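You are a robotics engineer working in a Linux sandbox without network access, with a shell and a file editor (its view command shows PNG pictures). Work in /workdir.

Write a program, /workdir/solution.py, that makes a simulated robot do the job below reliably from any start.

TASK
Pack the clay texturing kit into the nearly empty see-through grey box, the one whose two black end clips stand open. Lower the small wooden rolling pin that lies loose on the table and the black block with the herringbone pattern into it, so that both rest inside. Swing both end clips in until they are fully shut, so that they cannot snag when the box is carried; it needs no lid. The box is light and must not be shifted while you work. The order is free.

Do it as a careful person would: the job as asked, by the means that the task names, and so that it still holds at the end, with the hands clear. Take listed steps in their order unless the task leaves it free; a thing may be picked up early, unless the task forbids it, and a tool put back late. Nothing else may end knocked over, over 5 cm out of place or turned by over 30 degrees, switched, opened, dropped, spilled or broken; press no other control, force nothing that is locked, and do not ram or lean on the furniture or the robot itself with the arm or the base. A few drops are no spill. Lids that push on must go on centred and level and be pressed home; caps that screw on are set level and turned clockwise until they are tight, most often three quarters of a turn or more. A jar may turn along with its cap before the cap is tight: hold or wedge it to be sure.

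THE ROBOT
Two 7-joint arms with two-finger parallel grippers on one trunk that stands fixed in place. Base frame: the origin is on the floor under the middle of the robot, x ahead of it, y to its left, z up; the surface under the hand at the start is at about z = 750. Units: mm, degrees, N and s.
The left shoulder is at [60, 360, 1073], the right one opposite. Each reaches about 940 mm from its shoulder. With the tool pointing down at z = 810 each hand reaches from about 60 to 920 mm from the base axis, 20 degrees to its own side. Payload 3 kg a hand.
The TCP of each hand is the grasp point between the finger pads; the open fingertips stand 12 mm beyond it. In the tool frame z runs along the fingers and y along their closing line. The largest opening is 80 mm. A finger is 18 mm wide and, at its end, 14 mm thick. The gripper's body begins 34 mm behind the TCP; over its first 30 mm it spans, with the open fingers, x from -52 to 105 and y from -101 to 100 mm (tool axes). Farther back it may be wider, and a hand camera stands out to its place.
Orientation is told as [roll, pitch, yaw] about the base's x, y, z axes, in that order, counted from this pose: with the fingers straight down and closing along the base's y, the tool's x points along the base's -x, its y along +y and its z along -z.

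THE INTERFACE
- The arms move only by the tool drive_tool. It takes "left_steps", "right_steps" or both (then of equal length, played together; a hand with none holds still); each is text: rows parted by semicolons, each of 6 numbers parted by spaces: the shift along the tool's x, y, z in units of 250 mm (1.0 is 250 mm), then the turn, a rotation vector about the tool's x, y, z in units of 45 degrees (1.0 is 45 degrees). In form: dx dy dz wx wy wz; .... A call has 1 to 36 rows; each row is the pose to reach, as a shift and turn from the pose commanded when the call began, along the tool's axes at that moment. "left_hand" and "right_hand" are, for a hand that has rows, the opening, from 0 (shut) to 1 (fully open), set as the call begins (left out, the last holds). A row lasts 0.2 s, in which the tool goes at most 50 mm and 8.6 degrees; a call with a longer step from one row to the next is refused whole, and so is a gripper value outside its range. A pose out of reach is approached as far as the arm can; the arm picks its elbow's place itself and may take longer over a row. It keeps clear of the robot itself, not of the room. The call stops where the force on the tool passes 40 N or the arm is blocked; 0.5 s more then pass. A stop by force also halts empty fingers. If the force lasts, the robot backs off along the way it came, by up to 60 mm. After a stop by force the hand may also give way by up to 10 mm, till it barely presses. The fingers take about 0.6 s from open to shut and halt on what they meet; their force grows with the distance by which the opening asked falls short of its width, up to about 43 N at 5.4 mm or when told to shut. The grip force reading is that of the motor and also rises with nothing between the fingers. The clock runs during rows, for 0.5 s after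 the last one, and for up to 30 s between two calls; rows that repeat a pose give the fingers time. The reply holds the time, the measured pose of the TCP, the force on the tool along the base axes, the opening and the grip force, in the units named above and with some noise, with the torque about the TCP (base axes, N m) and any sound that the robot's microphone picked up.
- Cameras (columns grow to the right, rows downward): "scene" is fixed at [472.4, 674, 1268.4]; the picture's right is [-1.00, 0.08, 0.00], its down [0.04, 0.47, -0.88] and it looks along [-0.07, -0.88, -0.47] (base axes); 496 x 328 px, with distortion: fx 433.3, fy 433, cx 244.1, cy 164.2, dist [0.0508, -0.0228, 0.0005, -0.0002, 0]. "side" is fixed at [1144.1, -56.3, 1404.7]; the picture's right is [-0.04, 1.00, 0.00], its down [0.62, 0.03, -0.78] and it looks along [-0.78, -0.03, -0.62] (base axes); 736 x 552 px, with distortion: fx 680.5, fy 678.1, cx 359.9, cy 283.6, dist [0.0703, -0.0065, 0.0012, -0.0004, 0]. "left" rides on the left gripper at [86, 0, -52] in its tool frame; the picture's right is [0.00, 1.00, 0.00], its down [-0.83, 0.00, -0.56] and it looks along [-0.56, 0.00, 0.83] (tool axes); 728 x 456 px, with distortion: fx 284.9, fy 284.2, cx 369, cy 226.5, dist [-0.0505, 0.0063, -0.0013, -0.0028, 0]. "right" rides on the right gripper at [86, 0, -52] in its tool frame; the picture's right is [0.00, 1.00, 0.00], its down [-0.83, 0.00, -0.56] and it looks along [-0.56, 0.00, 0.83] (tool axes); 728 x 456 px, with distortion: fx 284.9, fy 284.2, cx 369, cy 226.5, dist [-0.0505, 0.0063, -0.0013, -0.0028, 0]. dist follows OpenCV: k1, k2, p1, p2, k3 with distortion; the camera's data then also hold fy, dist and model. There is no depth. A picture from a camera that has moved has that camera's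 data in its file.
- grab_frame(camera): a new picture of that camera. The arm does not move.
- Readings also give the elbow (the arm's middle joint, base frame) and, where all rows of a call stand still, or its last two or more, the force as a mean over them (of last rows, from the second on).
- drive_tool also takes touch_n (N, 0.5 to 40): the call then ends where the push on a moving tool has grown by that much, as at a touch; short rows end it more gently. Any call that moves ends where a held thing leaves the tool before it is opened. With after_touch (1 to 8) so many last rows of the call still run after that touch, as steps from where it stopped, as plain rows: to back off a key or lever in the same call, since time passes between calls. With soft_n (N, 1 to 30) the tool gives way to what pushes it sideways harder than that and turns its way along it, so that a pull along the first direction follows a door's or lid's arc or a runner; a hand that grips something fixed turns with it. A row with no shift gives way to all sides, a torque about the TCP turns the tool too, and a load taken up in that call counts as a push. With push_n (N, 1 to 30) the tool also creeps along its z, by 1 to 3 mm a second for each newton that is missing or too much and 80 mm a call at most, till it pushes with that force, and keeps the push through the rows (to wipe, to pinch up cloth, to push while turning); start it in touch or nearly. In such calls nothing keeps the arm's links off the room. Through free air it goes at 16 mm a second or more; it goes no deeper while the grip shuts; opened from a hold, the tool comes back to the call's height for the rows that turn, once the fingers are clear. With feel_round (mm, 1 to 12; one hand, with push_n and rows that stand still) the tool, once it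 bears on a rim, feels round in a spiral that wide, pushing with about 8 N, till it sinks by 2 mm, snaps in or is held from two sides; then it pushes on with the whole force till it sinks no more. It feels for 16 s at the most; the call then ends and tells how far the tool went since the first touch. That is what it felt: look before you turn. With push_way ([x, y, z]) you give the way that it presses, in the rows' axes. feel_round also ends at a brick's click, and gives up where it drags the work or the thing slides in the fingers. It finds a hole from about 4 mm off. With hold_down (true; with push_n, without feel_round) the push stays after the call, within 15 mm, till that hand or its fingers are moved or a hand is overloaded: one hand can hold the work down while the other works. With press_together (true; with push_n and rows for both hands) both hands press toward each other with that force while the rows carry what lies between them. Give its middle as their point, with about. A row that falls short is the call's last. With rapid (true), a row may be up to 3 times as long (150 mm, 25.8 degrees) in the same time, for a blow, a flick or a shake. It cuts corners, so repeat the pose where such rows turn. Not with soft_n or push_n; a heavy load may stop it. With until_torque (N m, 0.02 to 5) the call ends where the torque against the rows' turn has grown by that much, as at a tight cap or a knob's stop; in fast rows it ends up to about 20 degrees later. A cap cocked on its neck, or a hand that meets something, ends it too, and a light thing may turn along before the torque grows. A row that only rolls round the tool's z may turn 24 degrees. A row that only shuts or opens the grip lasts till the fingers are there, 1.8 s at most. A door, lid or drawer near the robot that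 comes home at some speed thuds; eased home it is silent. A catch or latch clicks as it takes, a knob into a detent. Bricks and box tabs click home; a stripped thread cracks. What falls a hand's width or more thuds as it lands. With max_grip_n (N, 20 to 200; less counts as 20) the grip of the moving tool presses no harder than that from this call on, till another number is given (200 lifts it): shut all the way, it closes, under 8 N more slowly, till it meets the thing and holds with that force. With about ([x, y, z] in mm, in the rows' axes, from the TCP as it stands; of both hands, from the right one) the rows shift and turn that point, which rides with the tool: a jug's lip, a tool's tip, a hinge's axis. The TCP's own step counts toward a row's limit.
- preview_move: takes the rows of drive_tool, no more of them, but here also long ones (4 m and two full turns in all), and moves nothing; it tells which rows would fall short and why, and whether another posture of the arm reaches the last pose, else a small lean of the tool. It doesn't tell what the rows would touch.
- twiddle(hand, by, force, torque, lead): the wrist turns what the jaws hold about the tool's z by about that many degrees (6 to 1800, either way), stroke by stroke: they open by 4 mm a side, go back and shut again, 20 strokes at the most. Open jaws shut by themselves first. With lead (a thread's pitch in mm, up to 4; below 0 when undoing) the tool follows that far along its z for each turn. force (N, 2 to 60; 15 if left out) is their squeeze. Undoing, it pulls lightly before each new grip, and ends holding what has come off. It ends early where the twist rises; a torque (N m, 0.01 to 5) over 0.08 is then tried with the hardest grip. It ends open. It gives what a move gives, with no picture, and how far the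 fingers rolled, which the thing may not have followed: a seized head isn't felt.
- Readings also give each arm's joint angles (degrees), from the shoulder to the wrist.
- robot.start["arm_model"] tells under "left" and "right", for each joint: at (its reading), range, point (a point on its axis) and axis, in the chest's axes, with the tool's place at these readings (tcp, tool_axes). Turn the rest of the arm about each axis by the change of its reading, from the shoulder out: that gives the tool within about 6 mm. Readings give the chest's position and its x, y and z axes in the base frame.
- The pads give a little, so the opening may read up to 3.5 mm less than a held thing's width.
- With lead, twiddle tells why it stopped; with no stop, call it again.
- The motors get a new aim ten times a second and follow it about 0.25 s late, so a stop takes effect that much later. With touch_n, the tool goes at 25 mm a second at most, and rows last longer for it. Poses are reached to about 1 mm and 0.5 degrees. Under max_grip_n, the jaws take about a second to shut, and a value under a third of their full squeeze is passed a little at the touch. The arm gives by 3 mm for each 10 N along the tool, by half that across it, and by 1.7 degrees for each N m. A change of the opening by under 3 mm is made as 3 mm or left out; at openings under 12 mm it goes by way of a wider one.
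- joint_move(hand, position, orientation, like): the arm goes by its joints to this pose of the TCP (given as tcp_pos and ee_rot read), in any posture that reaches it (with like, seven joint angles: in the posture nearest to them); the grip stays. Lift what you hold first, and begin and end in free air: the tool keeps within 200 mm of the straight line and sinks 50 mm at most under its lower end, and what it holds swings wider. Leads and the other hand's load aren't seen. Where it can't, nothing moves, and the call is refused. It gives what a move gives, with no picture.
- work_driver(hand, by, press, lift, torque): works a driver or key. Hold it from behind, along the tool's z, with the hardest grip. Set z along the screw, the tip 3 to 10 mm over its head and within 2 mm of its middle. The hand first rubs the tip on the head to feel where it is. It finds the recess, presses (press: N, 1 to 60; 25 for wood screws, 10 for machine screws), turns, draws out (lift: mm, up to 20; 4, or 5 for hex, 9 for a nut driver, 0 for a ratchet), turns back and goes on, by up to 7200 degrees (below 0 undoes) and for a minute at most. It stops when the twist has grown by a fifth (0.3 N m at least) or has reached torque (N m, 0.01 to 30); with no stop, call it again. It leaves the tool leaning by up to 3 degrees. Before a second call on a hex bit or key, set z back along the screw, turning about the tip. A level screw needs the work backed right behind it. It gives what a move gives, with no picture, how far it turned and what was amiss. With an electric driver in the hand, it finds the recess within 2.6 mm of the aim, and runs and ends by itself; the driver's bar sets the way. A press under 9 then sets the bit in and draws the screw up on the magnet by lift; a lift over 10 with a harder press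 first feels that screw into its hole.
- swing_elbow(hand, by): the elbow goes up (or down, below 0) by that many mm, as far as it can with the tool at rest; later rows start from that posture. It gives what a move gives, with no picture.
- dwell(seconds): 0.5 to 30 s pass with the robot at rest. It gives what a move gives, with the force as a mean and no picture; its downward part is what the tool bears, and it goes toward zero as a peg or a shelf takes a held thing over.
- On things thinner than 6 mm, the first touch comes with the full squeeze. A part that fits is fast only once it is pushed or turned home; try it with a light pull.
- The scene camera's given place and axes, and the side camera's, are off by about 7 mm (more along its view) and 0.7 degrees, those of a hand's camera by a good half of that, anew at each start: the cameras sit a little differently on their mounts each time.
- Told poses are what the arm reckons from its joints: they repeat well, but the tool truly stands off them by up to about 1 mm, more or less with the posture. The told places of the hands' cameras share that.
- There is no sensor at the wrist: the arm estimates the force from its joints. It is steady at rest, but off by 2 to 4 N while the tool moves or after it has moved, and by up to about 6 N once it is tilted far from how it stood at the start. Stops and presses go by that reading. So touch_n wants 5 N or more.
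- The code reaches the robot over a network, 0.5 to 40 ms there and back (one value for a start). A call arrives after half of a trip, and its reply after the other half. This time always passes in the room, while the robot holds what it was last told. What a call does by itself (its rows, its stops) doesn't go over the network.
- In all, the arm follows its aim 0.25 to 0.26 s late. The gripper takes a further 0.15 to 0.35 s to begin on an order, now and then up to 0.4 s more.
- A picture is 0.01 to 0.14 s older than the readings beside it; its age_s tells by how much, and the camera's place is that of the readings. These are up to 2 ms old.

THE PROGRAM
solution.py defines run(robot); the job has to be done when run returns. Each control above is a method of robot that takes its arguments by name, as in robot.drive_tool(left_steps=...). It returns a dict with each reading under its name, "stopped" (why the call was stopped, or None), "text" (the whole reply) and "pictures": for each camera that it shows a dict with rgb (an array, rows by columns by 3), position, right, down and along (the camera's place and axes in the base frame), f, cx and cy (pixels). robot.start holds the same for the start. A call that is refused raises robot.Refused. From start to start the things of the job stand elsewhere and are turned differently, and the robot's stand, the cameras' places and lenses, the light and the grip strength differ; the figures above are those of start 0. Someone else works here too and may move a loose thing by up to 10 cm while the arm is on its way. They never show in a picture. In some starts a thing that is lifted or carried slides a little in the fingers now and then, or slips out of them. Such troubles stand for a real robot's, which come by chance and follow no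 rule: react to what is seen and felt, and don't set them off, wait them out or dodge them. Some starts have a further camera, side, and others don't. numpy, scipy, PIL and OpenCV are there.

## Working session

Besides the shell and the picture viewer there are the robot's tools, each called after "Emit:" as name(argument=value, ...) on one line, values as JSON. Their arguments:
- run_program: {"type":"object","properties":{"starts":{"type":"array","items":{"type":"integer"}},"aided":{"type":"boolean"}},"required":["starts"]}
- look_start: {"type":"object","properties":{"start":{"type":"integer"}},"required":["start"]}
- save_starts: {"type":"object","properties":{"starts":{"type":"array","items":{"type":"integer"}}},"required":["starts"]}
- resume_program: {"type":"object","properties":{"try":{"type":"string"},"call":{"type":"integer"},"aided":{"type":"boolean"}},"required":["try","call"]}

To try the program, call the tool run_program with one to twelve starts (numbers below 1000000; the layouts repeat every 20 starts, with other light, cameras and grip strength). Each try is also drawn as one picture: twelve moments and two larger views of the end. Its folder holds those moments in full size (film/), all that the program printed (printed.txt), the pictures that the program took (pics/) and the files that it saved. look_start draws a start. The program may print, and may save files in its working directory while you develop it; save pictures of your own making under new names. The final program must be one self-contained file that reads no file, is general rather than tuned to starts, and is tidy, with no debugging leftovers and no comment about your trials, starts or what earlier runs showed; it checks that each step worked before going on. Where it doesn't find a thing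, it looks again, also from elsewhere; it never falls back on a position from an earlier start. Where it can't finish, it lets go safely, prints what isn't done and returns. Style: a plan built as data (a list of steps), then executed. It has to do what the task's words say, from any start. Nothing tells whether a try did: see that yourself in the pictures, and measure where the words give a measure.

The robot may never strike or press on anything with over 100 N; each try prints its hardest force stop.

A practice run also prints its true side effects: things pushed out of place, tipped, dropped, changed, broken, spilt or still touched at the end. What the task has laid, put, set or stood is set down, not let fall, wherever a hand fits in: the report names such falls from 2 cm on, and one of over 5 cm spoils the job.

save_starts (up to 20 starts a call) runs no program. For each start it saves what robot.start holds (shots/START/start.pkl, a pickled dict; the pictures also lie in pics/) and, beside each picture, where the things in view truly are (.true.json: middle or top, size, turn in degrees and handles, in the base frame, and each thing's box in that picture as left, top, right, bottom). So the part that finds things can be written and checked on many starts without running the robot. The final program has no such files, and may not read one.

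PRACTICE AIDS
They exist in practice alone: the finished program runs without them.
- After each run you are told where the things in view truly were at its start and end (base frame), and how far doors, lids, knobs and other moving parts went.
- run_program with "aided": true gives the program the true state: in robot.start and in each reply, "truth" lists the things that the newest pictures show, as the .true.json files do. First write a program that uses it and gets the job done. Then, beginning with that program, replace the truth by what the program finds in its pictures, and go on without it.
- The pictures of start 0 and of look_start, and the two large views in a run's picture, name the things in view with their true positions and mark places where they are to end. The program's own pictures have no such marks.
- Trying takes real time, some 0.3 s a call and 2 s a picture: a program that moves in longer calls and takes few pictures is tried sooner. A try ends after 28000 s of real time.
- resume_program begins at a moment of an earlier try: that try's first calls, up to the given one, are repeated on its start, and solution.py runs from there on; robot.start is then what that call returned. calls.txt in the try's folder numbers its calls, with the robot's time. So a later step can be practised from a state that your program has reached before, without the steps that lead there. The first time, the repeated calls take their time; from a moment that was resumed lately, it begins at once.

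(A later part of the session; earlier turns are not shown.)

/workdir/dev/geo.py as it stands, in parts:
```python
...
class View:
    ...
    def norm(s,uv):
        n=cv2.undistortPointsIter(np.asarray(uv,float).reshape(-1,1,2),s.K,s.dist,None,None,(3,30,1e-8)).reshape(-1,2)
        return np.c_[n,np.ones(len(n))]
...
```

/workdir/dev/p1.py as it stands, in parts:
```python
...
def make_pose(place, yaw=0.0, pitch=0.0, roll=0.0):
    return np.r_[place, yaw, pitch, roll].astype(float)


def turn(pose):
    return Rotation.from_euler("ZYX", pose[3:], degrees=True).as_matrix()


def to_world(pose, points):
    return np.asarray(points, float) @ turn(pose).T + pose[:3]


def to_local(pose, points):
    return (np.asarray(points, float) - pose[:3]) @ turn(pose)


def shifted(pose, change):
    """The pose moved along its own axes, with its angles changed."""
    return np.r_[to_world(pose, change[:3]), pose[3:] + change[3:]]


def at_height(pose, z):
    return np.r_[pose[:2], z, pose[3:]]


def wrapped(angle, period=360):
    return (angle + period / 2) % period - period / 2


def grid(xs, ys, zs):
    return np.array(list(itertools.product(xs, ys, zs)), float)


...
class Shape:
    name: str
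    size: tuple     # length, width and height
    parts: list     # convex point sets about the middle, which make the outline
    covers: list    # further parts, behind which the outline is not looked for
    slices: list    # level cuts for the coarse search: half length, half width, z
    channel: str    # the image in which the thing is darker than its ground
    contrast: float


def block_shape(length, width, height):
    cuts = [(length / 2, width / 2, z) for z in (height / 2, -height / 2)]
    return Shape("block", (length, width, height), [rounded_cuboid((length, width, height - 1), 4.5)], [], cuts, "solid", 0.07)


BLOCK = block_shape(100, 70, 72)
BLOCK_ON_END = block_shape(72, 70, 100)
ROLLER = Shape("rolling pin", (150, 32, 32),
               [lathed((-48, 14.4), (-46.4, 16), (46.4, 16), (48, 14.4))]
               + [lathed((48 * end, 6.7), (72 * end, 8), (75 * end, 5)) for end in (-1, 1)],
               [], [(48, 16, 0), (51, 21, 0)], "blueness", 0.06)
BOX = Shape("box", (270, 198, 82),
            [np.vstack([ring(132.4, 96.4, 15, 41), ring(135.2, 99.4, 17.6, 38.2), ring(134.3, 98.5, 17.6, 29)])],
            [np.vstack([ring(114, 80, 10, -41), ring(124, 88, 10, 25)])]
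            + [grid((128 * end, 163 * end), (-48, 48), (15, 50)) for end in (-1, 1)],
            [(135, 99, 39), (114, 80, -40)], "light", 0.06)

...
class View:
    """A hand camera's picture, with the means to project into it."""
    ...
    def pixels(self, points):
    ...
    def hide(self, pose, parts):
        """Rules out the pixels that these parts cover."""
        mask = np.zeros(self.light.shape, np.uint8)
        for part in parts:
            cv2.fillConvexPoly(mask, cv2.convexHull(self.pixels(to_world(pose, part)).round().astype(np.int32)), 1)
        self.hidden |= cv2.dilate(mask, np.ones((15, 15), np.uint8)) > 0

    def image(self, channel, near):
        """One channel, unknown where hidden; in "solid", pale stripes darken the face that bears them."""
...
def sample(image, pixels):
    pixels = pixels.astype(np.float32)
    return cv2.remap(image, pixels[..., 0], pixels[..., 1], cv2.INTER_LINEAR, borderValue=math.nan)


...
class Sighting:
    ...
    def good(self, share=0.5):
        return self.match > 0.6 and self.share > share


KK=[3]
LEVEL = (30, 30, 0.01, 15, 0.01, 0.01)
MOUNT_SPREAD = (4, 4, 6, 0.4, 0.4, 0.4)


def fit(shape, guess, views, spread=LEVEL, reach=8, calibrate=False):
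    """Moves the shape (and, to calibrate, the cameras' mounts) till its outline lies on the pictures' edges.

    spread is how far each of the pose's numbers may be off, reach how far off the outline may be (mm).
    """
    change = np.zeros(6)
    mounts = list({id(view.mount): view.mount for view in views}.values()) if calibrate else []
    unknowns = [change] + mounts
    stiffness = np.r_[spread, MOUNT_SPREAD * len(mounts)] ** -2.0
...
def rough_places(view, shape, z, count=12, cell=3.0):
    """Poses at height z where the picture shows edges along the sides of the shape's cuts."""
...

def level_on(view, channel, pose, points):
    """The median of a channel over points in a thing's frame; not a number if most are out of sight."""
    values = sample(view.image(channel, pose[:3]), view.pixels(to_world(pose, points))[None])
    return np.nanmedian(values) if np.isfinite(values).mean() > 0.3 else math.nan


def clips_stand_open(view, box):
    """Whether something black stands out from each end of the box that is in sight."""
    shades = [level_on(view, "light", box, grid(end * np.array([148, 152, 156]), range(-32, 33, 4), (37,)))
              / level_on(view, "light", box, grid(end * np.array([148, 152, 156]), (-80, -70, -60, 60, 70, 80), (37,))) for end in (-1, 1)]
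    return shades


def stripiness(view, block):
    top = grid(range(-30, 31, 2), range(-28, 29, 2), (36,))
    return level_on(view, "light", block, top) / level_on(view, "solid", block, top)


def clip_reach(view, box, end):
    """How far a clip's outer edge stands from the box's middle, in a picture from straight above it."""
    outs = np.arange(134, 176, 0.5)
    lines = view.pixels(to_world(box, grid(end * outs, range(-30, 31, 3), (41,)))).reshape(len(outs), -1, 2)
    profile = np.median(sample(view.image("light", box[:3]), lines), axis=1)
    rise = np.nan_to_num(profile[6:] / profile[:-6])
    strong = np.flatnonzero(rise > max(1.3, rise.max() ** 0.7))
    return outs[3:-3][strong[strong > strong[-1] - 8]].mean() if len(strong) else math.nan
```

```bash
cd /workdir/dev && python - <<'E'
import pickle,numpy as np
from p1 import *
np.set_printoptions(suppress=True,precision=2)
for n in (0,3,7,12,19):
    s=pickle.load(open(f'../shots/{n}/start.pkl','rb'))
    for side in ('left','right'):
        e=s[side+'_ee_rot']; p=make_pose(s[side+'_tcp_pos'],e[2],e[1],e[0]); c=s['pictures'][side]
        print(n,side,p,to_local(p,c['position']),np.array(c['along'])@turn(p),c['f'],c['rgb'].shape)
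print([k for k in s])
E
python - <<'E'
s=open('/workdir/dev/p1.py').read()
s=s.replace('KK[0]','4.5').replace('KK=[3]\n','')
s=s[:s.index('def level_on')]
s=s.replace('''    contrast: float

''','''    contrast: float  # the least step of that image at the outline
    match: float    # the least share of the outline that has to lie on edges

''').replace('cuts, "solid", 0.07)','cuts, "solid", 0.07, 0.6)').replace('"blueness", 0.06)','"blueness", 0.06, 0.75)').replace('"light", 0.06)','"light", 0.06, 0.7)')
s=s.replace('return self.match > 0.6 and','return self.match > self.shape.match and')
s=s.replace('LEVEL = (30, 30, 0.01, 15, 0.01, 0.01)\n','STANDING = (30, 30, 0.01, 15, 0.01, 0.01)\nLYING = (30, 30, 5, 15, 0.01, 0.01)\nIN_HAND = (10, 1.5, 8, 1, 10, 0.01)\n').replace('spread=LEVEL','spread=STANDING')
s+='''def level_on(view, channel, pose, points):
    """The median of a channel over points in a thing's frame; not a number if most are out of sight."""
    values = sample(view.image(channel, pose[:3]), view.pixels(to_world(pose, points))[None])
    return np.nanmedian(values) if np.isfinite(values).mean() > 0.3 else math.nan


def clips_stand_open(view, box):
    """Whether something black stands out from each end of the box that is in sight."""
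    shades = []
    for outs in np.outer((-1, 1), (148, 152, 156)):
        clip, beside = (level_on(view, "light", box, grid(outs, ys, (37,))) for ys in (range(-32, 33, 4), (-80, -65, 65, 80)))
        shades += [clip / beside] if math.isfinite(clip / beside) else []
    return bool(shades) and max(shades) < 0.78


def shows_pattern(view, block):
    top = grid(range(-30, 31, 2), range(-28, 29, 2), (36,))
    return level_on(view, "light", block, top) > 1.25 * level_on(view, "solid", block, top)


def clip_reach(view, box, end):
    """How far a clip's outer edge stands from the box's middle, in a picture from straight above it."""
    outs = np.arange(134, 176, 0.5)
    lines = view.pixels(to_world(box, grid(end * outs, range(-30, 31, 3), (41,)))).reshape(len(outs), -1, 2)
    profile = np.median(sample(view.image("light", box[:3]), lines), axis=1)
    rise = np.nan_to_num(profile[6:] / profile[:-6])
    strong = np.flatnonzero(rise > max(1.3, rise.max() ** 0.7))
    return outs[3:-3][strong[strong > strong[-1] - 8]].mean() if len(strong) else math.nan


def floor_clutter(view, box, end):
    """The share of the box's floor near one end that something dark covers."""
    spots = grid(range(-96, 97, 4), range(-56, 57, 4), (FLOOR - BOX.size[2] / 2,))
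    light = sample(view.image("light", box[:3]), view.pixels(to_world(box, spots))[None])[0]
    return np.mean(light[end * spots[:, 0] > 20] < 0.8 * np.nanmedian(light))


# ---------------------------------------------------------------- the hands

TOOL_AXES = np.diag([-1.0, 1.0, -1.0])  # in the hand's frame
CAMERA = np.array([-86.0, 0.0, 52.0])
GAZE = np.array([0.41, 0.0, -0.91])     # a line of sight that passes well clear of the fingers
FINGERTIP = np.array([-9.0, 0.0, -12.0])  # the shut fingers' leading edge
FULL_OPENING = 80.0
TOUCH_N = 6


class Setback(Exception):
    """A try went wrong; the step can be tried afresh."""


class GiveUp(Exception):
    """A step cannot be done."""


def viewpoint(spot, distance, yaw, tilt):
    """The hand's pose from which its camera looks at a spot."""
    pose = make_pose(spot, yaw, tilt)
    return make_pose(to_world(pose, -distance * GAZE - CAMERA), yaw, tilt)


def clearance(pose, opening, obstacles):
    """How near the hand comes to these points on its way down its own axis to the pose."""
    points = to_local(pose, obstacles)
    points[:, 1] = abs(points[:, 1])
    inner = opening / 2
    parts = [((-9, inner, -12), (9, inner + 16)), ((-11, inner, 12), (11, inner + 26)), ((-31, 0, 34), (31, 102)),
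             ((-107, 0, 45), (0, 30)), ((0, 0, 60), (52, 45))]
    return min(np.linalg.norm(np.maximum(np.maximum(low - points, points - (*high, math.inf)), 0), axis=1).min()
               for low, high in parts)


class Hand:
    def __init__(self, robot, side):
        self.robot, self.side = robot, side
        self.sign = 1 if side == "left" else -1
        self.mount = np.zeros(6)  # the camera's shift and turn from where it is told to be
        self.calibrated = False
        self.read(robot.start, 0)
        self.pose = self.unwound(self.pose)

    def read(self, reply, near_yaw):
        roll, pitch, yaw = reply[self.side + "_ee_rot"]
        self.pose = make_pose(reply[self.side + "_tcp_pos"], near_yaw + wrapped(yaw - near_yaw), pitch, roll)
        self.opening = reply[self.side + "_opening"]

    def look(self):
        return View(self.robot.grab_frame(camera=self.side)["pictures"][self.side], self.mount, self.pose, self.opening)

    def middle_yaw(self, place):
        """The yaw at which the wrist is in the middle of its range."""
        return math.degrees(math.atan2(place[1] - 360 * self.sign, place[0] - 60)) - 45 * self.sign

    def unwound(self, pose):
        middle = self.middle_yaw(pose)
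        return np.r_[pose[:3], middle + wrapped(pose[3] - middle), pose[4:]]

    def path(self, goals, step, swing):
        """Poses through the goals, which ease in and out of each."""
        poses = []
        for a, b in zip([self.pose] + goals, goals):
            count = math.ceil(math.pi / 2 * max(np.linalg.norm((b - a)[:3]) / step, abs(b - a)[3:].sum() / swing))
            poses += [a + (b - a) * (1 - math.cos(math.pi * (k + 1) / count)) / 2 for k in range(count)]
        return poses + goals[-1:]

    def rows(self, poses):
        axes = turn(self.pose) @ TOOL_AXES
        rows = [np.r_[(pose - self.pose)[:3] @ axes / 250,
                      Rotation.from_matrix(axes.T @ turn(pose) @ TOOL_AXES).as_rotvec(degrees=True) / 45] for pose in poses]
        return {self.side + "_steps": "; ".join(" ".join(f"{number:.5f}" for number in row) for row in rows)}

    def route(self, goal, safe_z):
        """Up to the safe height, across, and down."""
        goal = self.unwound(goal)
        if np.linalg.norm((goal - self.pose)[:4]) < 15:
            return [goal]
        return [at_height(pose, max(pose[2], safe_z)) for pose in (self.pose, goal)] + [goal]

    def reaches(self, goals):
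        try:
            reply = self.robot.preview_move(**self.rows(self.path([self.unwound(goal) for goal in goals], 600, 120)))
        except self.robot.Refused:
            return False
        return self.side + " hand would fall short" not in reply

    def drive(self, poses, **options):
        for first in range(0, len(poses), 36):
            part = poses[first:first + 36]
            reply = self.robot.drive_tool(**self.rows(part), **options)
            self.read(reply, min(part, key=lambda pose: np.linalg.norm(pose[:3] - reply[self.side + "_tcp_pos"]))[3]
                      if reply["stopped"] else part[-1][3])
            if reply["stopped"]:
                break
        return reply

    def move(self, *goals, step=45, within=3.0, **options):
        """Goes through free air; a stop on the way is a setback."""
        goals = [self.unwound(goal) for goal in goals]
        for _ in range(3):
            stopped = self.drive(self.path(goals, step, 8), **options)["stopped"]
            if stopped:
                raise Setback(f"the {self.side} hand was stopped: {stopped}")
            goals = goals[-1:]
            if np.linalg.norm((self.pose - goals[0]) * (1, 1, 1, 2, 2, 2)) < within:
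                return
        if np.linalg.norm((self.pose - goals[0])[:3]) > 3:
            raise Setback(f"the {self.side} hand fell short of its goal")

    def rise_to(self, z, step=25):
        if self.pose[2] < z - 3:
            self.move(at_height(self.pose, z), step=step)

    def set_opening(self, width):
        for _ in range(3):
            if abs(self.opening - width) > 2.5:
                self.drive([self.pose] * 4, **{self.side + "_hand": width / FULL_OPENING})

    def grip(self):
        self.drive([self.pose] * 6, **{self.side + "_hand": 0})


# ---------------------------------------------------------------- the job

TABLE_Z = 750.0     # roughly; it is measured along with the box
SAFE_HEIGHT = 180   # of a travelling hand over the table
LOAD_HEIGHT = 120   # of a carried thing's lowest point over the table
SEARCH_SPOTS = [(600, -80), (600, 320), (600, -450), (380, -150), (820, -150), (820, 200), (380, 200)]
# Yaw from the middle of the wrist's range, tilt, and how far to the side of the box the camera aims.
CALIBRATION_VIEWS = [(-135, 45, 50), (-75, 0, -60), (10, 0, 60), (100, 45, -50)]
TRIES = 8

# Along the thing from its middle, above its middle or below its top, roll, and opening.
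# The pin is held off its middle, so that the camera too fits into the box; a roll lifts the hand over a neighbour.
PIN_GRIPS = [(31, 10, 0, 55), (31, 10, 0, 44), (31, 10, 12, 44), (31, 10, -12, 44), (31, 7, 20, 42), (31, 7, -20, 42)]
BLOCK_GRIPS = [(0, 14, 0, 80), (0, 8, 0, 80), (20, 14, 0, 80), (-20, 14, 0, 80)]
PIN_SLOT = 10       # along the box, whose -x end is the clear one; the hand's body leaves little choice
BLOCK_SLOT = -55

CLIP_HINGE = np.array([137.5, 0.0, 23.0])
CLIP_SHUT_REACH = 146.5
# The fingertips' way, as (out, up) from the hinge: in under the open clip, up with it, then inward till it clicks.
CLIP_HOVER = (40, 100)
CLIP_APPROACH = [(40, 0), (26, 0)]
CLIP_SWING = [(19, 9), (15, 14.5), (13, 18)]
CLIP_PRESS = [(out, 19.5) for out in range(12, 5, -1)]
CLIP_RETREAT = [(30, 25), CLIP_HOVER]


def obstacle_points(seen):
    """Points on the top of a thing, or on the walls and clips of the box."""
    def patch(half_x, half_y, z):
        return grid(np.linspace(-half_x, half_x, int(half_x / 2)), np.linspace(-half_y, half_y, int(half_y / 2)), (z,))

    if seen.shape is not BOX:
        return to_world(seen.pose, patch(*np.array(seen.shape.size) / 2))
    rings = [p[(abs(p[:, :2]) >= p[-1, :2]).any(axis=1)] for p in (patch(135, 99, 41), patch(126, 91, 41), patch(119, 85, 0), patch(113, 79, -30))]
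    return to_world(seen.pose, np.vstack(rings + [patch(14, 43, 46) + (147 * end, 0, 0) for end in (-1, 1)]))


@dataclass
class Load:
    shape: Shape
    origin: np.ndarray  # where it was taken from
    seat: np.ndarray    # its pose in the hand


class Job:
    def __init__(self, robot):
        self.hands = [Hand(robot, "right"), Hand(robot, "left")]
        self.hand = None
        self.table = TABLE_Z
        self.known = {}       # the last sighting of each thing, by name
        self.handled = set()
        self.load = None

    @property
    def box(self):
        return self.known[BOX.name].pose

    # -- getting about

    def safe_z(self):
        hang = self.hand.pose[2] - self.lowest(self.hand.pose) if self.load else 0
        return self.table + max(SAFE_HEIGHT, LOAD_HEIGHT + hang)

    def can_travel(self, hand, goal, *further):
        return hand.reaches(hand.route(goal, self.safe_z()) + list(further))

    def travel(self, goal, within=3.0):
        self.hand.move(*self.hand.route(goal, self.safe_z()), step=35 if self.load else 45, within=within)

    def park(self, hand):
        hand.move(*hand.route(make_pose((420, 400 * hand.sign, self.table + 350)), self.safe_z()))

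    def use(self, hand):
        """Makes this the working hand, with the other one out of its way."""
        if hand is not self.hand:
            self.park(next(other for other in self.hands if other is not hand))
            self.hand = hand

    def hands_for(self, place):
        """The hands, the one that suits this place first."""
        bias = 150 * self.hand.sign if self.hand else 0
        return self.hands[::-1] if place[1] + bias > 0 else self.hands

    # -- finding things

    def recognise(self, view, name):
        """Searches the whole picture for a thing and notes where it is."""
        tumbled = name in self.handled
        shapes = {BOX.name: [BOX], ROLLER.name: [ROLLER], BLOCK.name: [BLOCK] + [BLOCK_ON_END] * tumbled}[name]
        found = [fit(shape, guess, [view], STANDING if shape is BOX and self.hand.calibrated else LYING, reach=10)
                 for shape in shapes for guess in rough_places(view, shape, self.table + shape.size[2] / 2)]
        for seen in sorted(found, key=lambda seen: -seen.match - 0.2 * seen.share):
            if name == BOX.name:
                genuine = clips_stand_open(view, seen.pose) or (tumbled and seen.match > 0.8)
            else:
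                genuine = name == ROLLER.name or shows_pattern(view, seen.pose) or (tumbled and seen.match > 0.75)
            if genuine and seen.good():
                self.note(seen)
                return True
        return False

    def note(self, seen):
        """Keeps a sighting, with the thing's ends named as before."""
        if seen.shape.name in self.known:
            before = self.known[seen.shape.name].pose[3]
            seen.pose[3] = before + wrapped(seen.pose[3] - before, 180)
        self.known[seen.shape.name] = seen

    def look(self):
        """A picture from the working hand; what it holds is measured and masked."""
        view = self.hand.look()
        if self.load:
            view.hide(self.measure_load(view), self.load.shape.parts)
        return view

    def find(self, name):
        """Looks for a thing where it was last seen, then from elsewhere."""
        spots = [(self.known[other].pose[:2], 340) for other in dict.fromkeys((name, BOX.name)) if other in self.known]
        for spot, distance in spots + 2 * [(spot, 450) for spot in SEARCH_SPOTS]:
            self.use(self.hand if self.load else self.hands_for(spot)[0])
            poses = (viewpoint(np.r_[spot, self.table + 40], distance, 0, tilt) for tilt in (10, -5, -20))
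            pose = next((pose for pose in poses if self.can_travel(self.hand, pose)), None)
            if pose is None:
                continue
            self.travel(pose)
            view = self.look()
            others = [] if self.load else [other for other in (BOX.name, ROLLER.name, BLOCK.name) if other != name]
            for other in others:
                self.recognise(view, other)
            if self.recognise(view, name):
                return self.known[name]
        raise GiveUp(f"the {name} was not found")

    def still_there(self, view, name, share):
        """Measures a thing anew near where it was; tells whether it was there."""
        last = self.known[name]
        seen = fit(last.shape, last.pose, [view], STANDING if name == BOX.name else LYING)
        if seen.good(share):
            self.note(seen)
        return seen.good(share)

    def calibrate(self):
        """Views the box from all round, which fixes both its pose and how the camera sits on the hand."""
        hand = self.hand
        for _ in range(3):
            if hand.calibrated:
                return
            views = []
            for yaw, tilt, aside in CALIBRATION_VIEWS:
                aim = make_pose(self.box[:3] + (0, 0, 30), hand.middle_yaw(self.box) - hand.sign * yaw)
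                poses = (viewpoint(to_world(aim, (0, aside, 0)), 270, aim[3], lean) for lean in (tilt, 20, -15))
                pose = next((pose for pose in poses if self.can_travel(hand, pose)), None)
                if pose is not None:
                    self.travel(pose)
                    views.append(hand.look())
            seen = fit(BOX, self.box, views, LYING, reach=16, calibrate=True) if len(views) > 2 else None
            hand.calibrated = bool(seen) and seen.match > 0.6
            if hand.calibrated:
                self.note(seen)
                self.table = seen.pose[2] - BOX.size[2] / 2
                self.views = views
                return
            hand.mount[:] = 0
            self.find(BOX.name)
            self.use(hand)
        raise GiveUp("the box could not be measured")

    def measure_box(self):
        self.find(BOX.name)
        self.calibrate()
        self.handled.add(BOX.name)
        if np.median([floor_clutter(view, self.box, -1) - floor_clutter(view, self.box, 1) for view in self.views]) > 0:
            self.box[3] += 180

    # -- moving things

    def lowest(self, hand_pose):
        """The height of the load's lowest point with the hand at this pose."""
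        return to_world(shifted(hand_pose, self.load.seat), np.vstack(self.load.shape.parts))[:, 2].min()

    def holds(self):
        return abs(self.hand.opening - self.load.shape.size[1]) < 6

    def measure_load(self, view):
        """Finds how the load sits in the fingers now; gives its pose."""
        hand, load = self.hand, self.load
        if not self.holds():
            raise Setback(f"the {load.shape.name} is not in the fingers")
        for slide, droop in ((0, 0), (0, -10), (0, 10), (-12, 0), (12, 0), (0, -20)):
            drooped = make_pose(turn(make_pose((0, 0, 0), 0, droop)) @ load.seat[:3] + (slide, 0, 0), 0, load.seat[4] + droop)
            seen = fit(load.shape, shifted(hand.pose, drooped), [view], IN_HAND)
            if seen.good(0.25):
                load.seat = make_pose(to_local(hand.pose, seen.pose[:3]), 0, seen.pose[4] - hand.pose[4])
                return seen.pose
        raise Setback(f"the {load.shape.name} has shifted in the fingers")

    def choose_grip(self, seen):
        """The hand, pose and opening with which to take a thing, clear of its neighbours and within reach."""
        obstacles = np.vstack([obstacle_points(other) for other in self.known.values() if other is not seen])
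        for hand in self.hands_for(seen.pose):
            choices = []
            for rank, grip in enumerate(PIN_GRIPS if seen.shape is ROLLER else BLOCK_GRIPS):
                for yaw in (seen.pose[3], seen.pose[3] + 180):
                    pose = hand.unwound(self.grip_pose(seen, yaw, grip))
                    room = clearance(pose, grip[3], obstacles)
                    if room > 2:
                        choices.append((rank - min(room, 8) - min(room, 40) / 100 + abs(pose[3]) / 2000, pose, grip))
            for _, pose, grip in sorted(choices, key=lambda choice: choice[0]):
                if self.can_travel(hand, shifted(pose, make_pose((0, 0, 90))), pose):
                    return hand, pose[3], grip
        raise GiveUp(f"no hand can get at the {seen.shape.name}")

    def grip_pose(self, seen, yaw, grip):
        along, depth, roll, _ = grip
        half_height = seen.shape.size[2] / 2
        raised = seen.pose[2] > self.table + half_height + 3
        middle = make_pose(seen.pose[:3] if raised else (*seen.pose[:2], self.table + half_height),
                           yaw + wrapped(seen.pose[3] - yaw, 180), 0, roll)
        return shifted(middle, make_pose((along, 0, half_height - depth)))

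    def pick_up(self, name):
        hand, yaw, grip = self.choose_grip(self.known[name])
        self.use(hand)
        self.calibrate()
        hand.rise_to(self.safe_z())
        hand.set_opening(grip[3])

        def aim(gap):
            return shifted(self.grip_pose(self.known[name], yaw, grip), make_pose((0, 0, gap)))

        def measure():
            before = self.known[name].pose
            if not self.still_there(hand.look(), name, 0.3):
                raise Setback(f"the {name} is no longer where it was seen")
            return np.linalg.norm((self.known[name].pose - before)[[0, 1, 3]])

        for _ in range(4):
            self.travel(aim(90))
            if measure() < 5:
                break
        hand.move(aim(38), step=25, within=1.0)
        if measure() > 5:
            raise Setback(f"the {name} is moving")
        hand.move(aim(0), step=8, within=1.5, touch_n=8)
        if measure() > 5:
            raise Setback(f"the {name} has moved between the fingers")
        seen = self.known[name]
        self.handled.add(name)
        hand.grip()
        self.load = Load(seen.shape, self.grip_pose(seen, yaw, (0, seen.shape.size[2] / 2, 0, 0)),
                         make_pose(to_local(hand.pose, seen.pose[:3]) * (1, 0, 1)))
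        if not self.holds():
            raise Setback(f"the fingers missed the {name}")
        hand.rise_to(hand.pose[2] + 15, step=6)
        self.look()
        hand.rise_to(self.safe_z())

    def slot(self):
        """How far along the box the load is to lie."""
        if self.load.shape is ROLLER:
            return PIN_SLOT
        pin = to_local(self.box, to_world(self.known[ROLLER.name].pose, np.vstack(ROLLER.parts)))[:, 0]
        if pin.min() > BLOCK_SLOT + 35:
            return max(BLOCK_SLOT - 3, min(BLOCK_SLOT, pin.min() - 45))
        if pin.max() < -BLOCK_SLOT - 35:
            return min(-BLOCK_SLOT + 3, max(-BLOCK_SLOT, pin.max() + 45))
        raise GiveUp("the rolling pin leaves no room for the block")

    def resting_pose(self, place, yaw, floor):
        """The hand's pose that sets the load down with its middle at this place, as level as the hand's room allows."""
        seat = self.load.seat
        pitch = np.clip(-seat[4], *((-3, 5) if self.load.shape is ROLLER else (-8, 15)))
        pose = make_pose((place[0], place[1], 0), yaw, pitch)
        pose[:2] -= (turn(pose) @ seat[:3])[:2]
        return at_height(pose, floor - self.lowest(pose))

    def put_in_box(self):
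        hand, load = self.hand, self.load

        def goal(side):
            if abs(load.seat[4]) > 16 or (load.shape is ROLLER and not 23 < -load.seat[0] < 44):
                raise Setback(f"the {load.shape.name} has slid too far in the fingers")
            return self.resting_pose(to_world(self.box, (self.slot(), 0, 0)), self.box[3] + side, self.table + FLOOR)

        for _ in range(5):
            sides = sorted((-90, 90), key=lambda side: abs(hand.unwound(goal(side))[3]))
            side = next((s for s in sides if self.can_travel(hand, at_height(goal(s), self.safe_z()), goal(s))), None)
            if side is None:
                raise GiveUp(f"the {hand.side} hand cannot reach into the box")
            before = goal(side)
            self.travel(at_height(before, self.safe_z()))
            if not self.still_there(self.look(), BOX.name, 0.25):
                self.find(BOX.name)
            elif np.linalg.norm((goal(side) - before)[[0, 1, 3]]) < 4:
                break
        else:
            raise Setback("the box does not stay where it is seen")
        hand.move(at_height(goal(side), self.safe_z() - 15), within=1.0)
        hand.move(at_height(goal(side), goal(side)[2] + 28), step=10, touch_n=TOUCH_N + 2)
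        self.look()
        hand.move(at_height(goal(side), goal(side)[2] + 22), step=10, within=0.8)
        self.set_down(goal(side))

    def set_down(self, pose):
        """Lowers the load till it is felt to rest, lets go and draws the hand out."""
        hand, load = self.hand, self.load
        for _ in range(3):
            hand.drive(hand.path([hand.unwound(at_height(pose, pose[2] - 4))], 4, 8), touch_n=TOUCH_N)
            if hand.pose[2] < pose[2] + 6 or not self.holds():
                break
        if hand.pose[2] > pose[2] + 12:
            raise Setback(f"the {load.shape.name} did not come down to rest")
        self.note(Sighting(load.shape, shifted(hand.pose, load.seat), 1, 1))
        hand.set_opening(min(FULL_OPENING, load.shape.size[1] + 14))
        self.load = None
        hand.rise_to(self.safe_z(), step=20)

    def withdraw(self):
        """Clears the working hand; what it still holds goes back to where it came from."""
        for _ in range(3):
            if self.load and not self.holds():
                self.note(replace(self.known[self.load.shape.name], pose=shifted(self.hand.pose, self.load.seat)))
                self.load = None
            try:
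                if self.load:
                    origin = self.load.origin
                    pose = self.resting_pose(origin, origin[3], origin[2] - self.load.shape.size[2] / 2)
                    self.travel(at_height(pose, pose[2] + 45))
                    self.set_down(pose)
                elif self.hand:
                    self.hand.rise_to(self.safe_z())
                return
            except Setback as setback:
                print(setback)

    def lies_inside(self, seen):
        x, y, z = to_local(self.box, seen.pose[:3])
        return abs(x) < 112 and abs(y) < 78 and z < 25

    def stow(self, name):
        """Puts a thing into the box unless it is seen to lie there; tells whether it was."""
        if self.lies_inside(self.find(name)):
            return True
        self.pick_up(name)
        self.put_in_box()
        return False

    # -- the clips

    def clip_pose(self, end, tilt, out, up):
        edge = make_pose(to_world(self.box, (CLIP_HINGE + (out, 0, up)) * (end, 1, 1)), self.box[3] + (0 if end > 0 else 180), tilt)
        return shifted(edge, make_pose(-FINGERTIP))

    def shut_clip(self, end):
        """Swings a clip in with the shut fingertips unless it is seen to be shut; tells whether it was."""
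        outside = to_world(self.box, (end * 500, 0, 0))
        for tilt, hand in itertools.product((45, 30, 15), self.hands_for(outside)):
            if self.can_travel(hand, *(self.clip_pose(end, tilt, *spot) for spot in (CLIP_HOVER, CLIP_APPROACH[0], CLIP_PRESS[-1]))):
                break
        else:
            raise GiveUp("no hand reaches the clip")
        self.use(hand)
        self.calibrate()

        def poses(spots):
            return [hand.unwound(self.clip_pose(end, tilt, *spot)) for spot in spots]

        hand.set_opening(0)
        before = self.box
        self.travel(*poses([CLIP_HOVER]))
        view = hand.look()
        if not self.still_there(view, BOX.name, 0.3):
            self.find(BOX.name)
            return False
        if np.linalg.norm(self.box[:2] - before[:2]) > 6:
            return False
        if clip_reach(view, self.box, end) < CLIP_SHUT_REACH:
            return True
        hand.move(*poses(CLIP_APPROACH), step=25, within=1.0)
        try:
            for spots in [CLIP_SWING] + [[spot] for spot in CLIP_PRESS]:
                reply = hand.drive(hand.path(poses(spots), 4, 8))
                if reply["stopped"] or "click" in str(reply.get("heard")):
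                    break
        finally:
            hand.move(*poses(CLIP_RETREAT), step=25)
        return False

    def clear_hands(self):
        self.park(self.hand)
        return True

    def carry_out(self, action, *arguments):
        """Repeats a step till it is seen to be done."""
        for _ in range(TRIES):
            try:
                if action(self, *arguments):
                    return
            except (Setback, self.hands[0].robot.Refused) as setback:
                print("trying again:", setback)
                self.withdraw()
        raise GiveUp(f"it did not work in {TRIES} tries")


# The pin goes first: to lay it down, the hand's body has to enter the box, where the block would be in its way.
PLAN = [
    ("find and measure the box", Job.measure_box),
    ("lay the rolling pin in the box", Job.stow, ROLLER.name),
    ("set the block in the box", Job.stow, BLOCK.name),
    ("shut the clip at the block's end", Job.shut_clip, -1),
    ("shut the clip at the other end", Job.shut_clip, 1),
    ("see that the rolling pin is still inside", Job.stow, ROLLER.name),
    ("see that the block is still inside", Job.stow, BLOCK.name),
    ("take the hands away", Job.clear_hands),
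]


def run(robot):
    job = Job(robot)
    for number, (title, *step) in enumerate(PLAN):
        try:
            job.carry_out(*step)
        except GiveUp as reason:
            job.withdraw()
            print(f"gave up, since {reason}. Not done:", "; ".join(left for left, *_ in PLAN[number:]))
            return
        print("done:", title)
'''
s=s.replace('''            self.box[3] += 180

''','''            self.box[3] += 180
        return True

''')
s=s.replace('''BLOCK = block_shape(100''','''FLOOR = 4.0  # the top of the box's floor over the table
BLOCK = block_shape(100''')
open('/workdir/dev/sol.py','w').write(s)
E
cat > rec.py <<'E'


# ---- practice recorder
import builtins, pickle, sys
_LOG = []
def print(*a):
    _LOG.append(dict(kind='print', text=' '.join(map(str, a))))
    if not str(a[0]).startswith('done'): builtins.print(*a)
class _Rec:
    def __init__(s, robot): s.r = robot; s.start = robot.start; s.Refused = robot.Refused; s.n = 0
    def __getattr__(s, name):
        def call(**kw):
            s.n += 1
            out = getattr(s.r, name)(**kw)
            f = sys._getframe(1); stack = []; job = None
            while f:
                if f.f_code.co_filename == call.__code__.co_filename: stack.append(f.f_code.co_name)
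                if isinstance(f.f_locals.get('self'), Job): job = f.f_locals['self']
                f = f.f_back
            e = dict(kind=name, n=s.n, kw={k: v for k, v in kw.items() if 'steps' not in k}, side=[k for k in ('left', 'right') if k + '_steps' in kw or kw.get('camera') == k][0],
                     stack=stack, out={k: v for k, v in out.items() if k not in ('pictures', 'text')})
            if job:
                e.update(known={k: (v.pose.copy(), v.match, v.share) for k, v in job.known.items()}, table=job.table, seat=None if not job.load else job.load.seat.copy(),
                         mounts={h.side: h.mount.copy() for h in job.hands}, poses={h.side: (h.pose.copy(), h.opening) for h in job.hands})
            _LOG.append(e)
            return out
        return call
_run = run
def run(robot):
    try: _run(_Rec(robot))
    finally: pickle.dump(_LOG, open('log.pkl', 'wb'))
E
cat > build.sh <<'E'
#!/bin/sh
cat /workdir/dev/sol.py /workdir/dev/rec.py > /workdir/solution.py && python -m py_compile /workdir/solution.py
E
chmod +x build.sh; ./build.sh; wc sol.py
```

```text
0 left [ 527.4  204.6 1106.9    0.     0.     0. ] [-86.6   0.8  52.4] [ 0.56  0.   -0.83] 284.9 (456, 728, 3)
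0 right [ 599.1 -340.8 1134.4    0.     0.1    0. ] [-87.59   1.    51.85] [ 0.56  0.   -0.83] 284.9 (456, 728, 3)
3 left [ 601.6  224.4 1097.7    0.     0.     0. ] [-87.7  -0.2  52.1] [ 0.56  0.   -0.83] 284.9 (456, 728, 3)
3 right [ 485.6 -179.8 1060.3    0.     0.     0. ] [-87.1  -1.3  51.6] [ 0.56  0.   -0.83] 284.9 (456, 728, 3)
7 left [ 577.8  123.1 1140.5    0.     0.     0. ] [-85.7  -0.2  52.2] [ 0.56 -0.   -0.83] 284.9 (456, 728, 3)
7 right [ 468.7 -222.4 1120.3    0.     0.     0. ] [-85.1   0.7  51.7] [ 0.56  0.   -0.83] 284.9 (456, 728, 3)
12 left [ 426.5  294.1 1096.9    0.     0.     0. ] [-86.6  -1.1  52.3] [ 0.56 -0.   -0.83] 284.9 (456, 728, 3)
12 right [ 494.6 -152.4 1118.5   -0.1    0.     0. ] [-86.5   -1.25  51.5 ] [ 0.56 -0.   -0.83] 284.9 (456, 728, 3)
19 left [ 602.6  186.8 1051.7    0.     0.     0. ] [-87.6  -0.1  52.3] [ 0.56  0.   -0.83] 284.9 (456, 728, 3)
19 right [ 474.1 -282.1 1121.9    0.     0.     0. ] [-87.2  -1.6  51.6] [ 0.56  0.   -0.83] 284.9 (456, 728, 3)
['stopped', 'text', 'clock', 'left_tcp_pos', 'left_ee_rot', 'left_ft_force', 'left_torque', 'left_opening', 'left_finger_force', 'left_joint angles', 'left_elbow', 'right_tcp_pos', 'right_ee_rot', 'right_ft_force', 'right_torque', 'right_opening', 'right_finger_force', 'right_joint angles', 'right_elbow', 'chest position', 'chest axes', 'pictures', 'arm_model']
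  904  4963 41554 sol.py
```

Emit:
run_program(starts=[3,16], aided=true)

```text
start 3: the program ran to its end; ended at 83 s after 57 calls; force stops 0; side effects: none; picture: runs/006_start3/film.png
truly, at the start (base frame, mm): thick wooden roller middle [690.0, -175.0, 766.0], turned -90.0 degrees; spares box middle [500.0, 50.0, 791.0], turned 0.0 degrees; black pattern block middle [520.0, -250.0, 786.0], turned -90.0 degrees; spares box front clip middle [500.0, -101.0, 821.0], turned to 60.4 degrees (shut 0.0, open 120.0); spares box back clip middle [500.0, 201.0, 821.0], turned to 60.4 degrees (shut 0.0, open 120.0); kitchen scale tare button middle [668.0, 119.0, 769.0], slid to -0.0 (shut 0.0, open 2.0); kitchen scale middle [750.0, 180.0, 759.0], turned -86.0 degrees; black kidney rib middle [490.0, 118.0, 756.0]; rubber stamp middle [670.0, 430.0, 789.0], turned -90.0 degrees; wooden stirring stick middle [700.0, 60.0, 754.0], turned 0.0 degrees; order ticket middle [790.0, 430.0, 751.0], its own corners [[725.0, 472.0, 750.0], [730.0, 382.0, 750.0], [855.0, 388.0, 750.0], [850.0, 478.0, 750.0]], 100% lying open
truly, at the end (base frame, mm): thick wooden roller middle [691.0, -177.0, 766.0], turned -91.0 degrees; spares box middle [500.0, 50.0, 791.0], turned 0.0 degrees; black pattern block middle [520.0, -250.0, 786.0], turned -90.0 degrees; spares box front clip middle [500.0, -101.0, 821.0], turned to 60.4 degrees (shut 0.0, open 120.0); spares box back clip middle [500.0, 201.0, 821.0], turned to 60.4 degrees (shut 0.0, open 120.0); black paint cup middle [850.0, -230.0, 778.0], turned -90.0 degrees; mixing cup middle [820.0, -30.0, 778.0], turned -90.0 degrees; blue paint cup middle [910.0, -140.0, 778.0], turned -90.0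 degrees; wooden stirring stick middle [700.0, 60.0, 754.0], turned 0.0 degrees; leopard spotted pot middle [747.0, -537.0, 845.0], turned -90.0 degrees; kitchen scale tare button middle [668.0, 119.0, 769.0], slid to -0.0 (shut 0.0, open 2.0); lilac turntable middle [739.0, -554.0, 782.0], turned to -0.0 degrees (shut 0.0, open 360.0); banding wheel middle [739.0, -554.0, 761.0], turned -90.0 degrees; lid middle [1070.0, -140.0, 893.0], turned -70.0 degrees; painted tile middle [970.0, 20.0, 754.0], turned -82.0 degrees; paint bottle middle [1070.0, -140.0, 824.0], turned -70.0 degrees
truly, parts that move: spares box front clip turns from 0 (shut) to 120 (open) degrees: 60.4 at the start, 60.4 to 60.4 on the way, 60.4 at the end; spares box back clip turns from 0 (shut) to 120 (open) degrees: 60.4 at the start, 60.4 to 60.4 on the way, 60.4 at the end; kitchen scale tare button slides from 0 (shut) to 2 (open) mm: -0 at the start, -0 to -0 on the way, -0 at the end; lilac turntable turns from 0 (shut) to 360 (open) degrees: -0 at the start, -0 to -0 on the way, -0 at the end
gave up, since the right hand cannot reach into the box. Not done: lay the rolling pin in the box; set the block in the box; shut the clip at the block's end; shut the clip at the other end; see that the rolling pin is still inside; see that the block is still inside; take the hands away

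start 16: the program ran to its end; ended at 218 s after 136 calls; force stops 0; side effects: none; picture: runs/006_start16/film.png
truly, at the start (base frame, mm): thick wooden roller middle [640.0, -225.0, 766.0], turned -90.0 degrees; spares box middle [450.0, 0.0, 791.0], turned 0.0 degrees; black pattern block middle [470.0, -300.0, 786.0], turned -90.0 degrees; spares box front clip middle [450.0, -151.0, 821.0], turned to 60.4 degrees (shut 0.0, open 120.0); spares box back clip middle [450.0, 151.0, 821.0], turned to 60.4 degrees (shut 0.0, open 120.0); rubber stamp middle [620.0, 380.0, 789.0], turned -90.0 degrees; kitchen scale middle [700.0, 130.0, 759.0], turned -86.0 degrees; kitchen scale tare button middle [618.0, 69.0, 769.0], slid to -0.0 (shut 0.0, open 2.0); order ticket middle [740.0, 380.0, 751.0], its own corners [[675.0, 422.0, 750.0], [680.0, 332.0, 750.0], [805.0, 338.0, 750.0], [800.0, 428.0, 750.0]], 100% lying open; black paint cup middle [800.0, -280.0, 778.0], turned -90.0 degrees; leopard spotted pot middle [697.0, -587.0, 845.0], turned -90.0 degrees; wooden stirring stick middle [650.0, 10.0, 754.0], turned 0.0 degrees
truly, at the end (base frame, mm): thick wooden roller middle [450.0, 11.0, 770.0], turned -180.0 degrees; spares box middle [450.0, 0.0, 791.0], turned 0.0 degrees; black pattern block middle [449.0, -55.0, 790.0], turned -180.0 degrees; spares box front clip middle [450.0, -138.0, 829.0], turned to 0.0 degrees (shut 0.0, open 120.0); spares box back clip middle [450.0, 138.0, 829.0], turned to 0.0 degrees (shut 0.0, open 120.0); rubber stamp middle [620.0, 380.0, 789.0], turned -90.0 degrees; leopard spotted pot middle [697.0, -587.0, 845.0], turned -90.0 degrees
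truly, parts that move: spares box front clip turns from 0 (shut) to 120 (open) degrees: 60.4 at the start, 0 to 60.4 on the way, 0 at the end; spares box back clip turns from 0 (shut) to 120 (open) degrees: 60.4 at the start, 0 to 60.5 on the way, 0 at the end; kitchen scale tare button slides from 0 (shut) to 2 (open) mm: -0 at the start, -0 to -0 on the way, -0 at the end; lilac turntable turns from 0 (shut) to 360 (open) degrees: -0 at the start, -0 to -0 on the way, -0 at the end
```

```bash
cd /workdir/dev && cat > lv.py <<'E'
import sys,pickle,glob,numpy as np
from sol import *
np.set_printoptions(suppress=True,precision=1,linewidth=220)
NAME={'box':'spares box','block':'black pattern block','rolling pin':'thick wooden roller'}
def tp(t): return make_pose(t['centre'],t['yaw']+(90 if t['size'][1]>t['size'][0] else 0))
run=glob.glob('/workdir/runs/*'+sys.argv[1])[-1]; a,b=(int(x) for x in (sys.argv[2:]+['0','9999'][len(sys.argv)-2:]))
L=pickle.load(open(run+'/log.pkl','rb')); n=0
for i,e in enumerate(L):
    n=e.get('n',n)
    if not a<=n<=b: continue
    if e['kind']=='print': print('   >>',e['text'][:110]); continue
    o=e['out']; s=e['side']; st='/'.join(x for x in e['stack'][::-1] if x not in('run','carry_out','drive','<genexpr>','reaches','look','stow'))
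    if e['kind']=='drive_tool':
        print(n,'%.0fs'%o['clock'],s[0],st,np.r_[o[s+'_tcp_pos'],o[s+'_ee_rot'][::-1]],'o%.0f'%o[s+'_opening'],np.round(o[s+'_ft_force']).astype(int),o['stopped'] or '',o.get('heard',''))
    elif e['kind']=='preview_move':
        k=s+' hand would fall short'
        if k in o: print(n,s[0],st,'SHORT',str(o[k])[:200])
    else:
        nx=next((x for x in L[i+1:] if 'known' in x),e); T={t['name']:t for t in o.get('truth',[])}; out=[]
        for k,(p,m,sh) in nx['known'].items():
            if k not in e['known'] or (e['known'][k][0]!=p).any():
                d=p.copy()
                if NAME[k] in T: d=p-tp(T[NAME[k]]); d[3]=wrapped(d[3],180)
                out.append('%s %s %.2f/%.2f'%(k[:5],d[:4],m,sh))
        print(n,'   look',s[0],st,' | '.join(out),'' if nx['seat'] is None else 'seat %s'%nx['seat'][[0,1,2,4]])
E
python lv.py 006_start3
```

```text
1 3s l measure_box/find/use/park/move [ 419.4  400.2 1100.     0.     0.     0. ] o80 [ 0 -1  0]  
3 4s r measure_box/find/travel/move [ 565.   -79.9 1158.9   -0.2    9.8    0. ] o80 [ 0 -1  0]  
4    look r measure_box/find rolli [-2.5 -6.3  0.3 -0.3] 1.00/1.00 | block [-3.  -5.4 -2.1 -1.1] 0.96/1.00 | box [-0.2 -3.6  0.8 -0.7] 1.00/1.00 
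6 10s r measure_box/calibrate/travel/move [617.1  -7.3 976.8 -47.6  45.1  -0.5] o80 [-1 -2  1]  
7    look r measure_box/calibrate  
9 15s r measure_box/calibrate/travel/move [ 488.8  -18.4 1014.6   12.7   -0.1    0. ] o80 [-1  1  0]  
10    look r measure_box/calibrate  
12 19s r measure_box/calibrate/travel/move [ 443.4   14.3 1015.6   97.8   -0.1    0. ] o80 [1 0 0]  
13    look r measure_box/calibrate  
15 25s r measure_box/calibrate/travel/move [ 374.8   79.1  976.3 -172.4   45.1   -0.4] o80 [0 0 1]  
16    look r measure_box/calibrate box [-1.1 -1.1  0.3  0. ] 0.87/0.94 
   >> done: find and measure the box
17 r find/can_travel SHORT row 4, 5 (row 4: joint 2, 7 at its end (1 is at the shoulder); short by 32.0 mm and 96.0 degrees; another posture of the arm reaches the last pose)
18 r find/can_travel SHORT row 5, 6 (row 5: joint 7 at its end (1 is at the shoulder); short by 14.0 mm and 90.0 degrees; another posture of the arm reaches the last pose)
19 r find/can_travel SHORT row 5, 6 (row 5: joint 7 at its end (1 is at the shoulder); short by 10.0 mm and 78.0 degrees; another posture of the arm reaches the last pose)
20 r find/can_travel SHORT row 4, 5 (row 4: joint 2, 7 at its end (1 is at the shoulder); short by 8.0 mm and 67.0 degrees; another posture of the arm reaches the last pose)
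21 r find/can_travel SHORT row 5, 6 (row 5: joint 7 at its end (1 is at the shoulder); short by 3.0 mm and 57.0 degrees; another posture of the arm reaches the last pose)
22 r find/can_travel SHORT row 5, 6 (row 5: joint 7 at its end (1 is at the shoulder); short by 3.0 mm and 44.0 degrees; another posture of the arm reaches the last pose)
23 r find/can_travel SHORT row 4, 5 (row 4: joint 2, 7 at its end (1 is at the shoulder); short by 20.0 mm and 79.0 degrees; another posture of the arm reaches the last pose)
24 r find/can_travel SHORT row 5, 6 (row 5: joint 2, 7 at its end (1 is at the shoulder); short by 8.0 mm and 70.0 degrees; another posture of the arm reaches the last pose)
25 r find/can_travel SHORT row 5, 6 (row 5: joint 7 at its end (1 is at the shoulder); short by 6.0 mm and 58.0 degrees; another posture of the arm reaches the last pose)
26 33s r find/use/park/move [ 413.8 -334.7 1085.2   25.3    6.1   -0.2] o80 [0 0 0]  
27 36s r find/use/park/move [ 419.9 -400.3 1100.1   -0.3    0.2   -0.1] o80 [ 0 -1  0]  
29 38s l find/travel/move [ 565.3  319.1 1159.     0.2   10.2    0. ] o80 [1 0 0]  
30    look l find rolli [-9.8 11.  -0.3  0.5] 1.00/1.00 | box [-7.6  5.5 -2.1  0.2] 0.99/1.00 
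32 42s l pick_up/use/park/move [ 420.4  401.  1100.4    0.    -0.3    0.2] o80 [0 0 1]  
33 43s r pick_up/set_opening [ 419.9 -400.1 1100.1   -0.2    0.2   -0.1] o55 [0 0 1]  
34 48s r pick_up/travel/move [ 681.1 -194.4  863.4  -89.4   -0.1    0.2] o55 [1 0 0]  
35    look r pick_up/measure rolli [-1.  -0.9  0.2  0. ] 1.00/1.00 
36 49s r pick_up/travel/move [ 688.7 -207.4  862.5  -89.9   -0.1    0.2] o55 [ 0 -1  1]  
37    look r pick_up/measure rolli [-1.  -1.   0.6  0. ] 1.00/0.87 
38 51s r pick_up/move [ 688.8 -206.3  810.6  -89.9    0.2   -0.2] o55 [1 0 1]  
39    look r pick_up/measure rolli [-0.8 -1.  -0.  -0. ] 0.99/0.82 
40 54s r pick_up/move [ 689.1 -207.1  772.4  -90.4    0.2   -0.2] o55 [0 0 0]  
41    look r pick_up/measure rolli [-0.5 -1.3  0.1 -0. ] 0.97/0.70 
42 56s r pick_up/grip [ 689.1 -207.1  772.5  -90.4    0.2   -0.1] o32 [0 0 0]  
43 57s r pick_up/rise_to/move [ 689.2 -207.2  786.7  -90.4    0.1   -0.2] o32 [ 1  0 -1]  
44    look r pick_up  seat [-30.9  -0.9  -5.9   0.1]
45 60s r pick_up/rise_to/move [ 688.5 -206.7  930.4  -90.4    0.1   -0.1] o32 [ 0 -1 -1]  
47 65s r put_in_box/travel/move [522.3  65.7 930.    0.3  -0.4   0. ] o32 [1 0 0]  
48    look r put_in_box  seat [-33.5  -0.7  -6.8   0.1]
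50 67s r put_in_box/find/travel/move [ 485.2   56.1 1053.4    0.2   10.     0.1] o32 [ 0 -1 -1]  
51    look r put_in_box/find box [286.1 420.3   0.3 -89.9] 0.83/0.86 seat [-33.2  -1.1  -7.    0. ]
52 r put_in_box/can_travel SHORT row 1, 2, 3, 4 (row 1: the arm is stretched; short by 93.0 mm and 16.0 degrees; no clear posture reaches the last pose from here)
53 r put_in_box/can_travel SHORT row 2, 3, 4, 5, 6 (row 2: the arm is stretched; short by 58.0 mm and 31.0 degrees; no clear posture reaches the last pose from here)
54 73s r withdraw/travel/move [ 689.6 -210.9  818.   -89.9   -0.1   -0.1] o32 [0 0 0]  
55 78s r withdraw/set_down [ 690.9 -209.3  772.4  -90.3    0.     0. ] o32 [0 0 0] stopped in row 21 (right hand): the force on the tool changed by as much as was asked; the commanded pose now lies on the row's line, as far along as the tool got 
56 80s r withdraw/set_down/set_opening [ 690.9 -209.3  772.4  -90.3    0.     0. ] o46 [0 0 0]  
57 83s r withdraw/set_down/rise_to/move [ 690.5 -209.4  929.9  -90.3    0.     0. ] o46 [1 0 0]  
   >> gave up, since the right hand cannot reach into the box. Not done: lay the rolling pin in the box; set the blo
```

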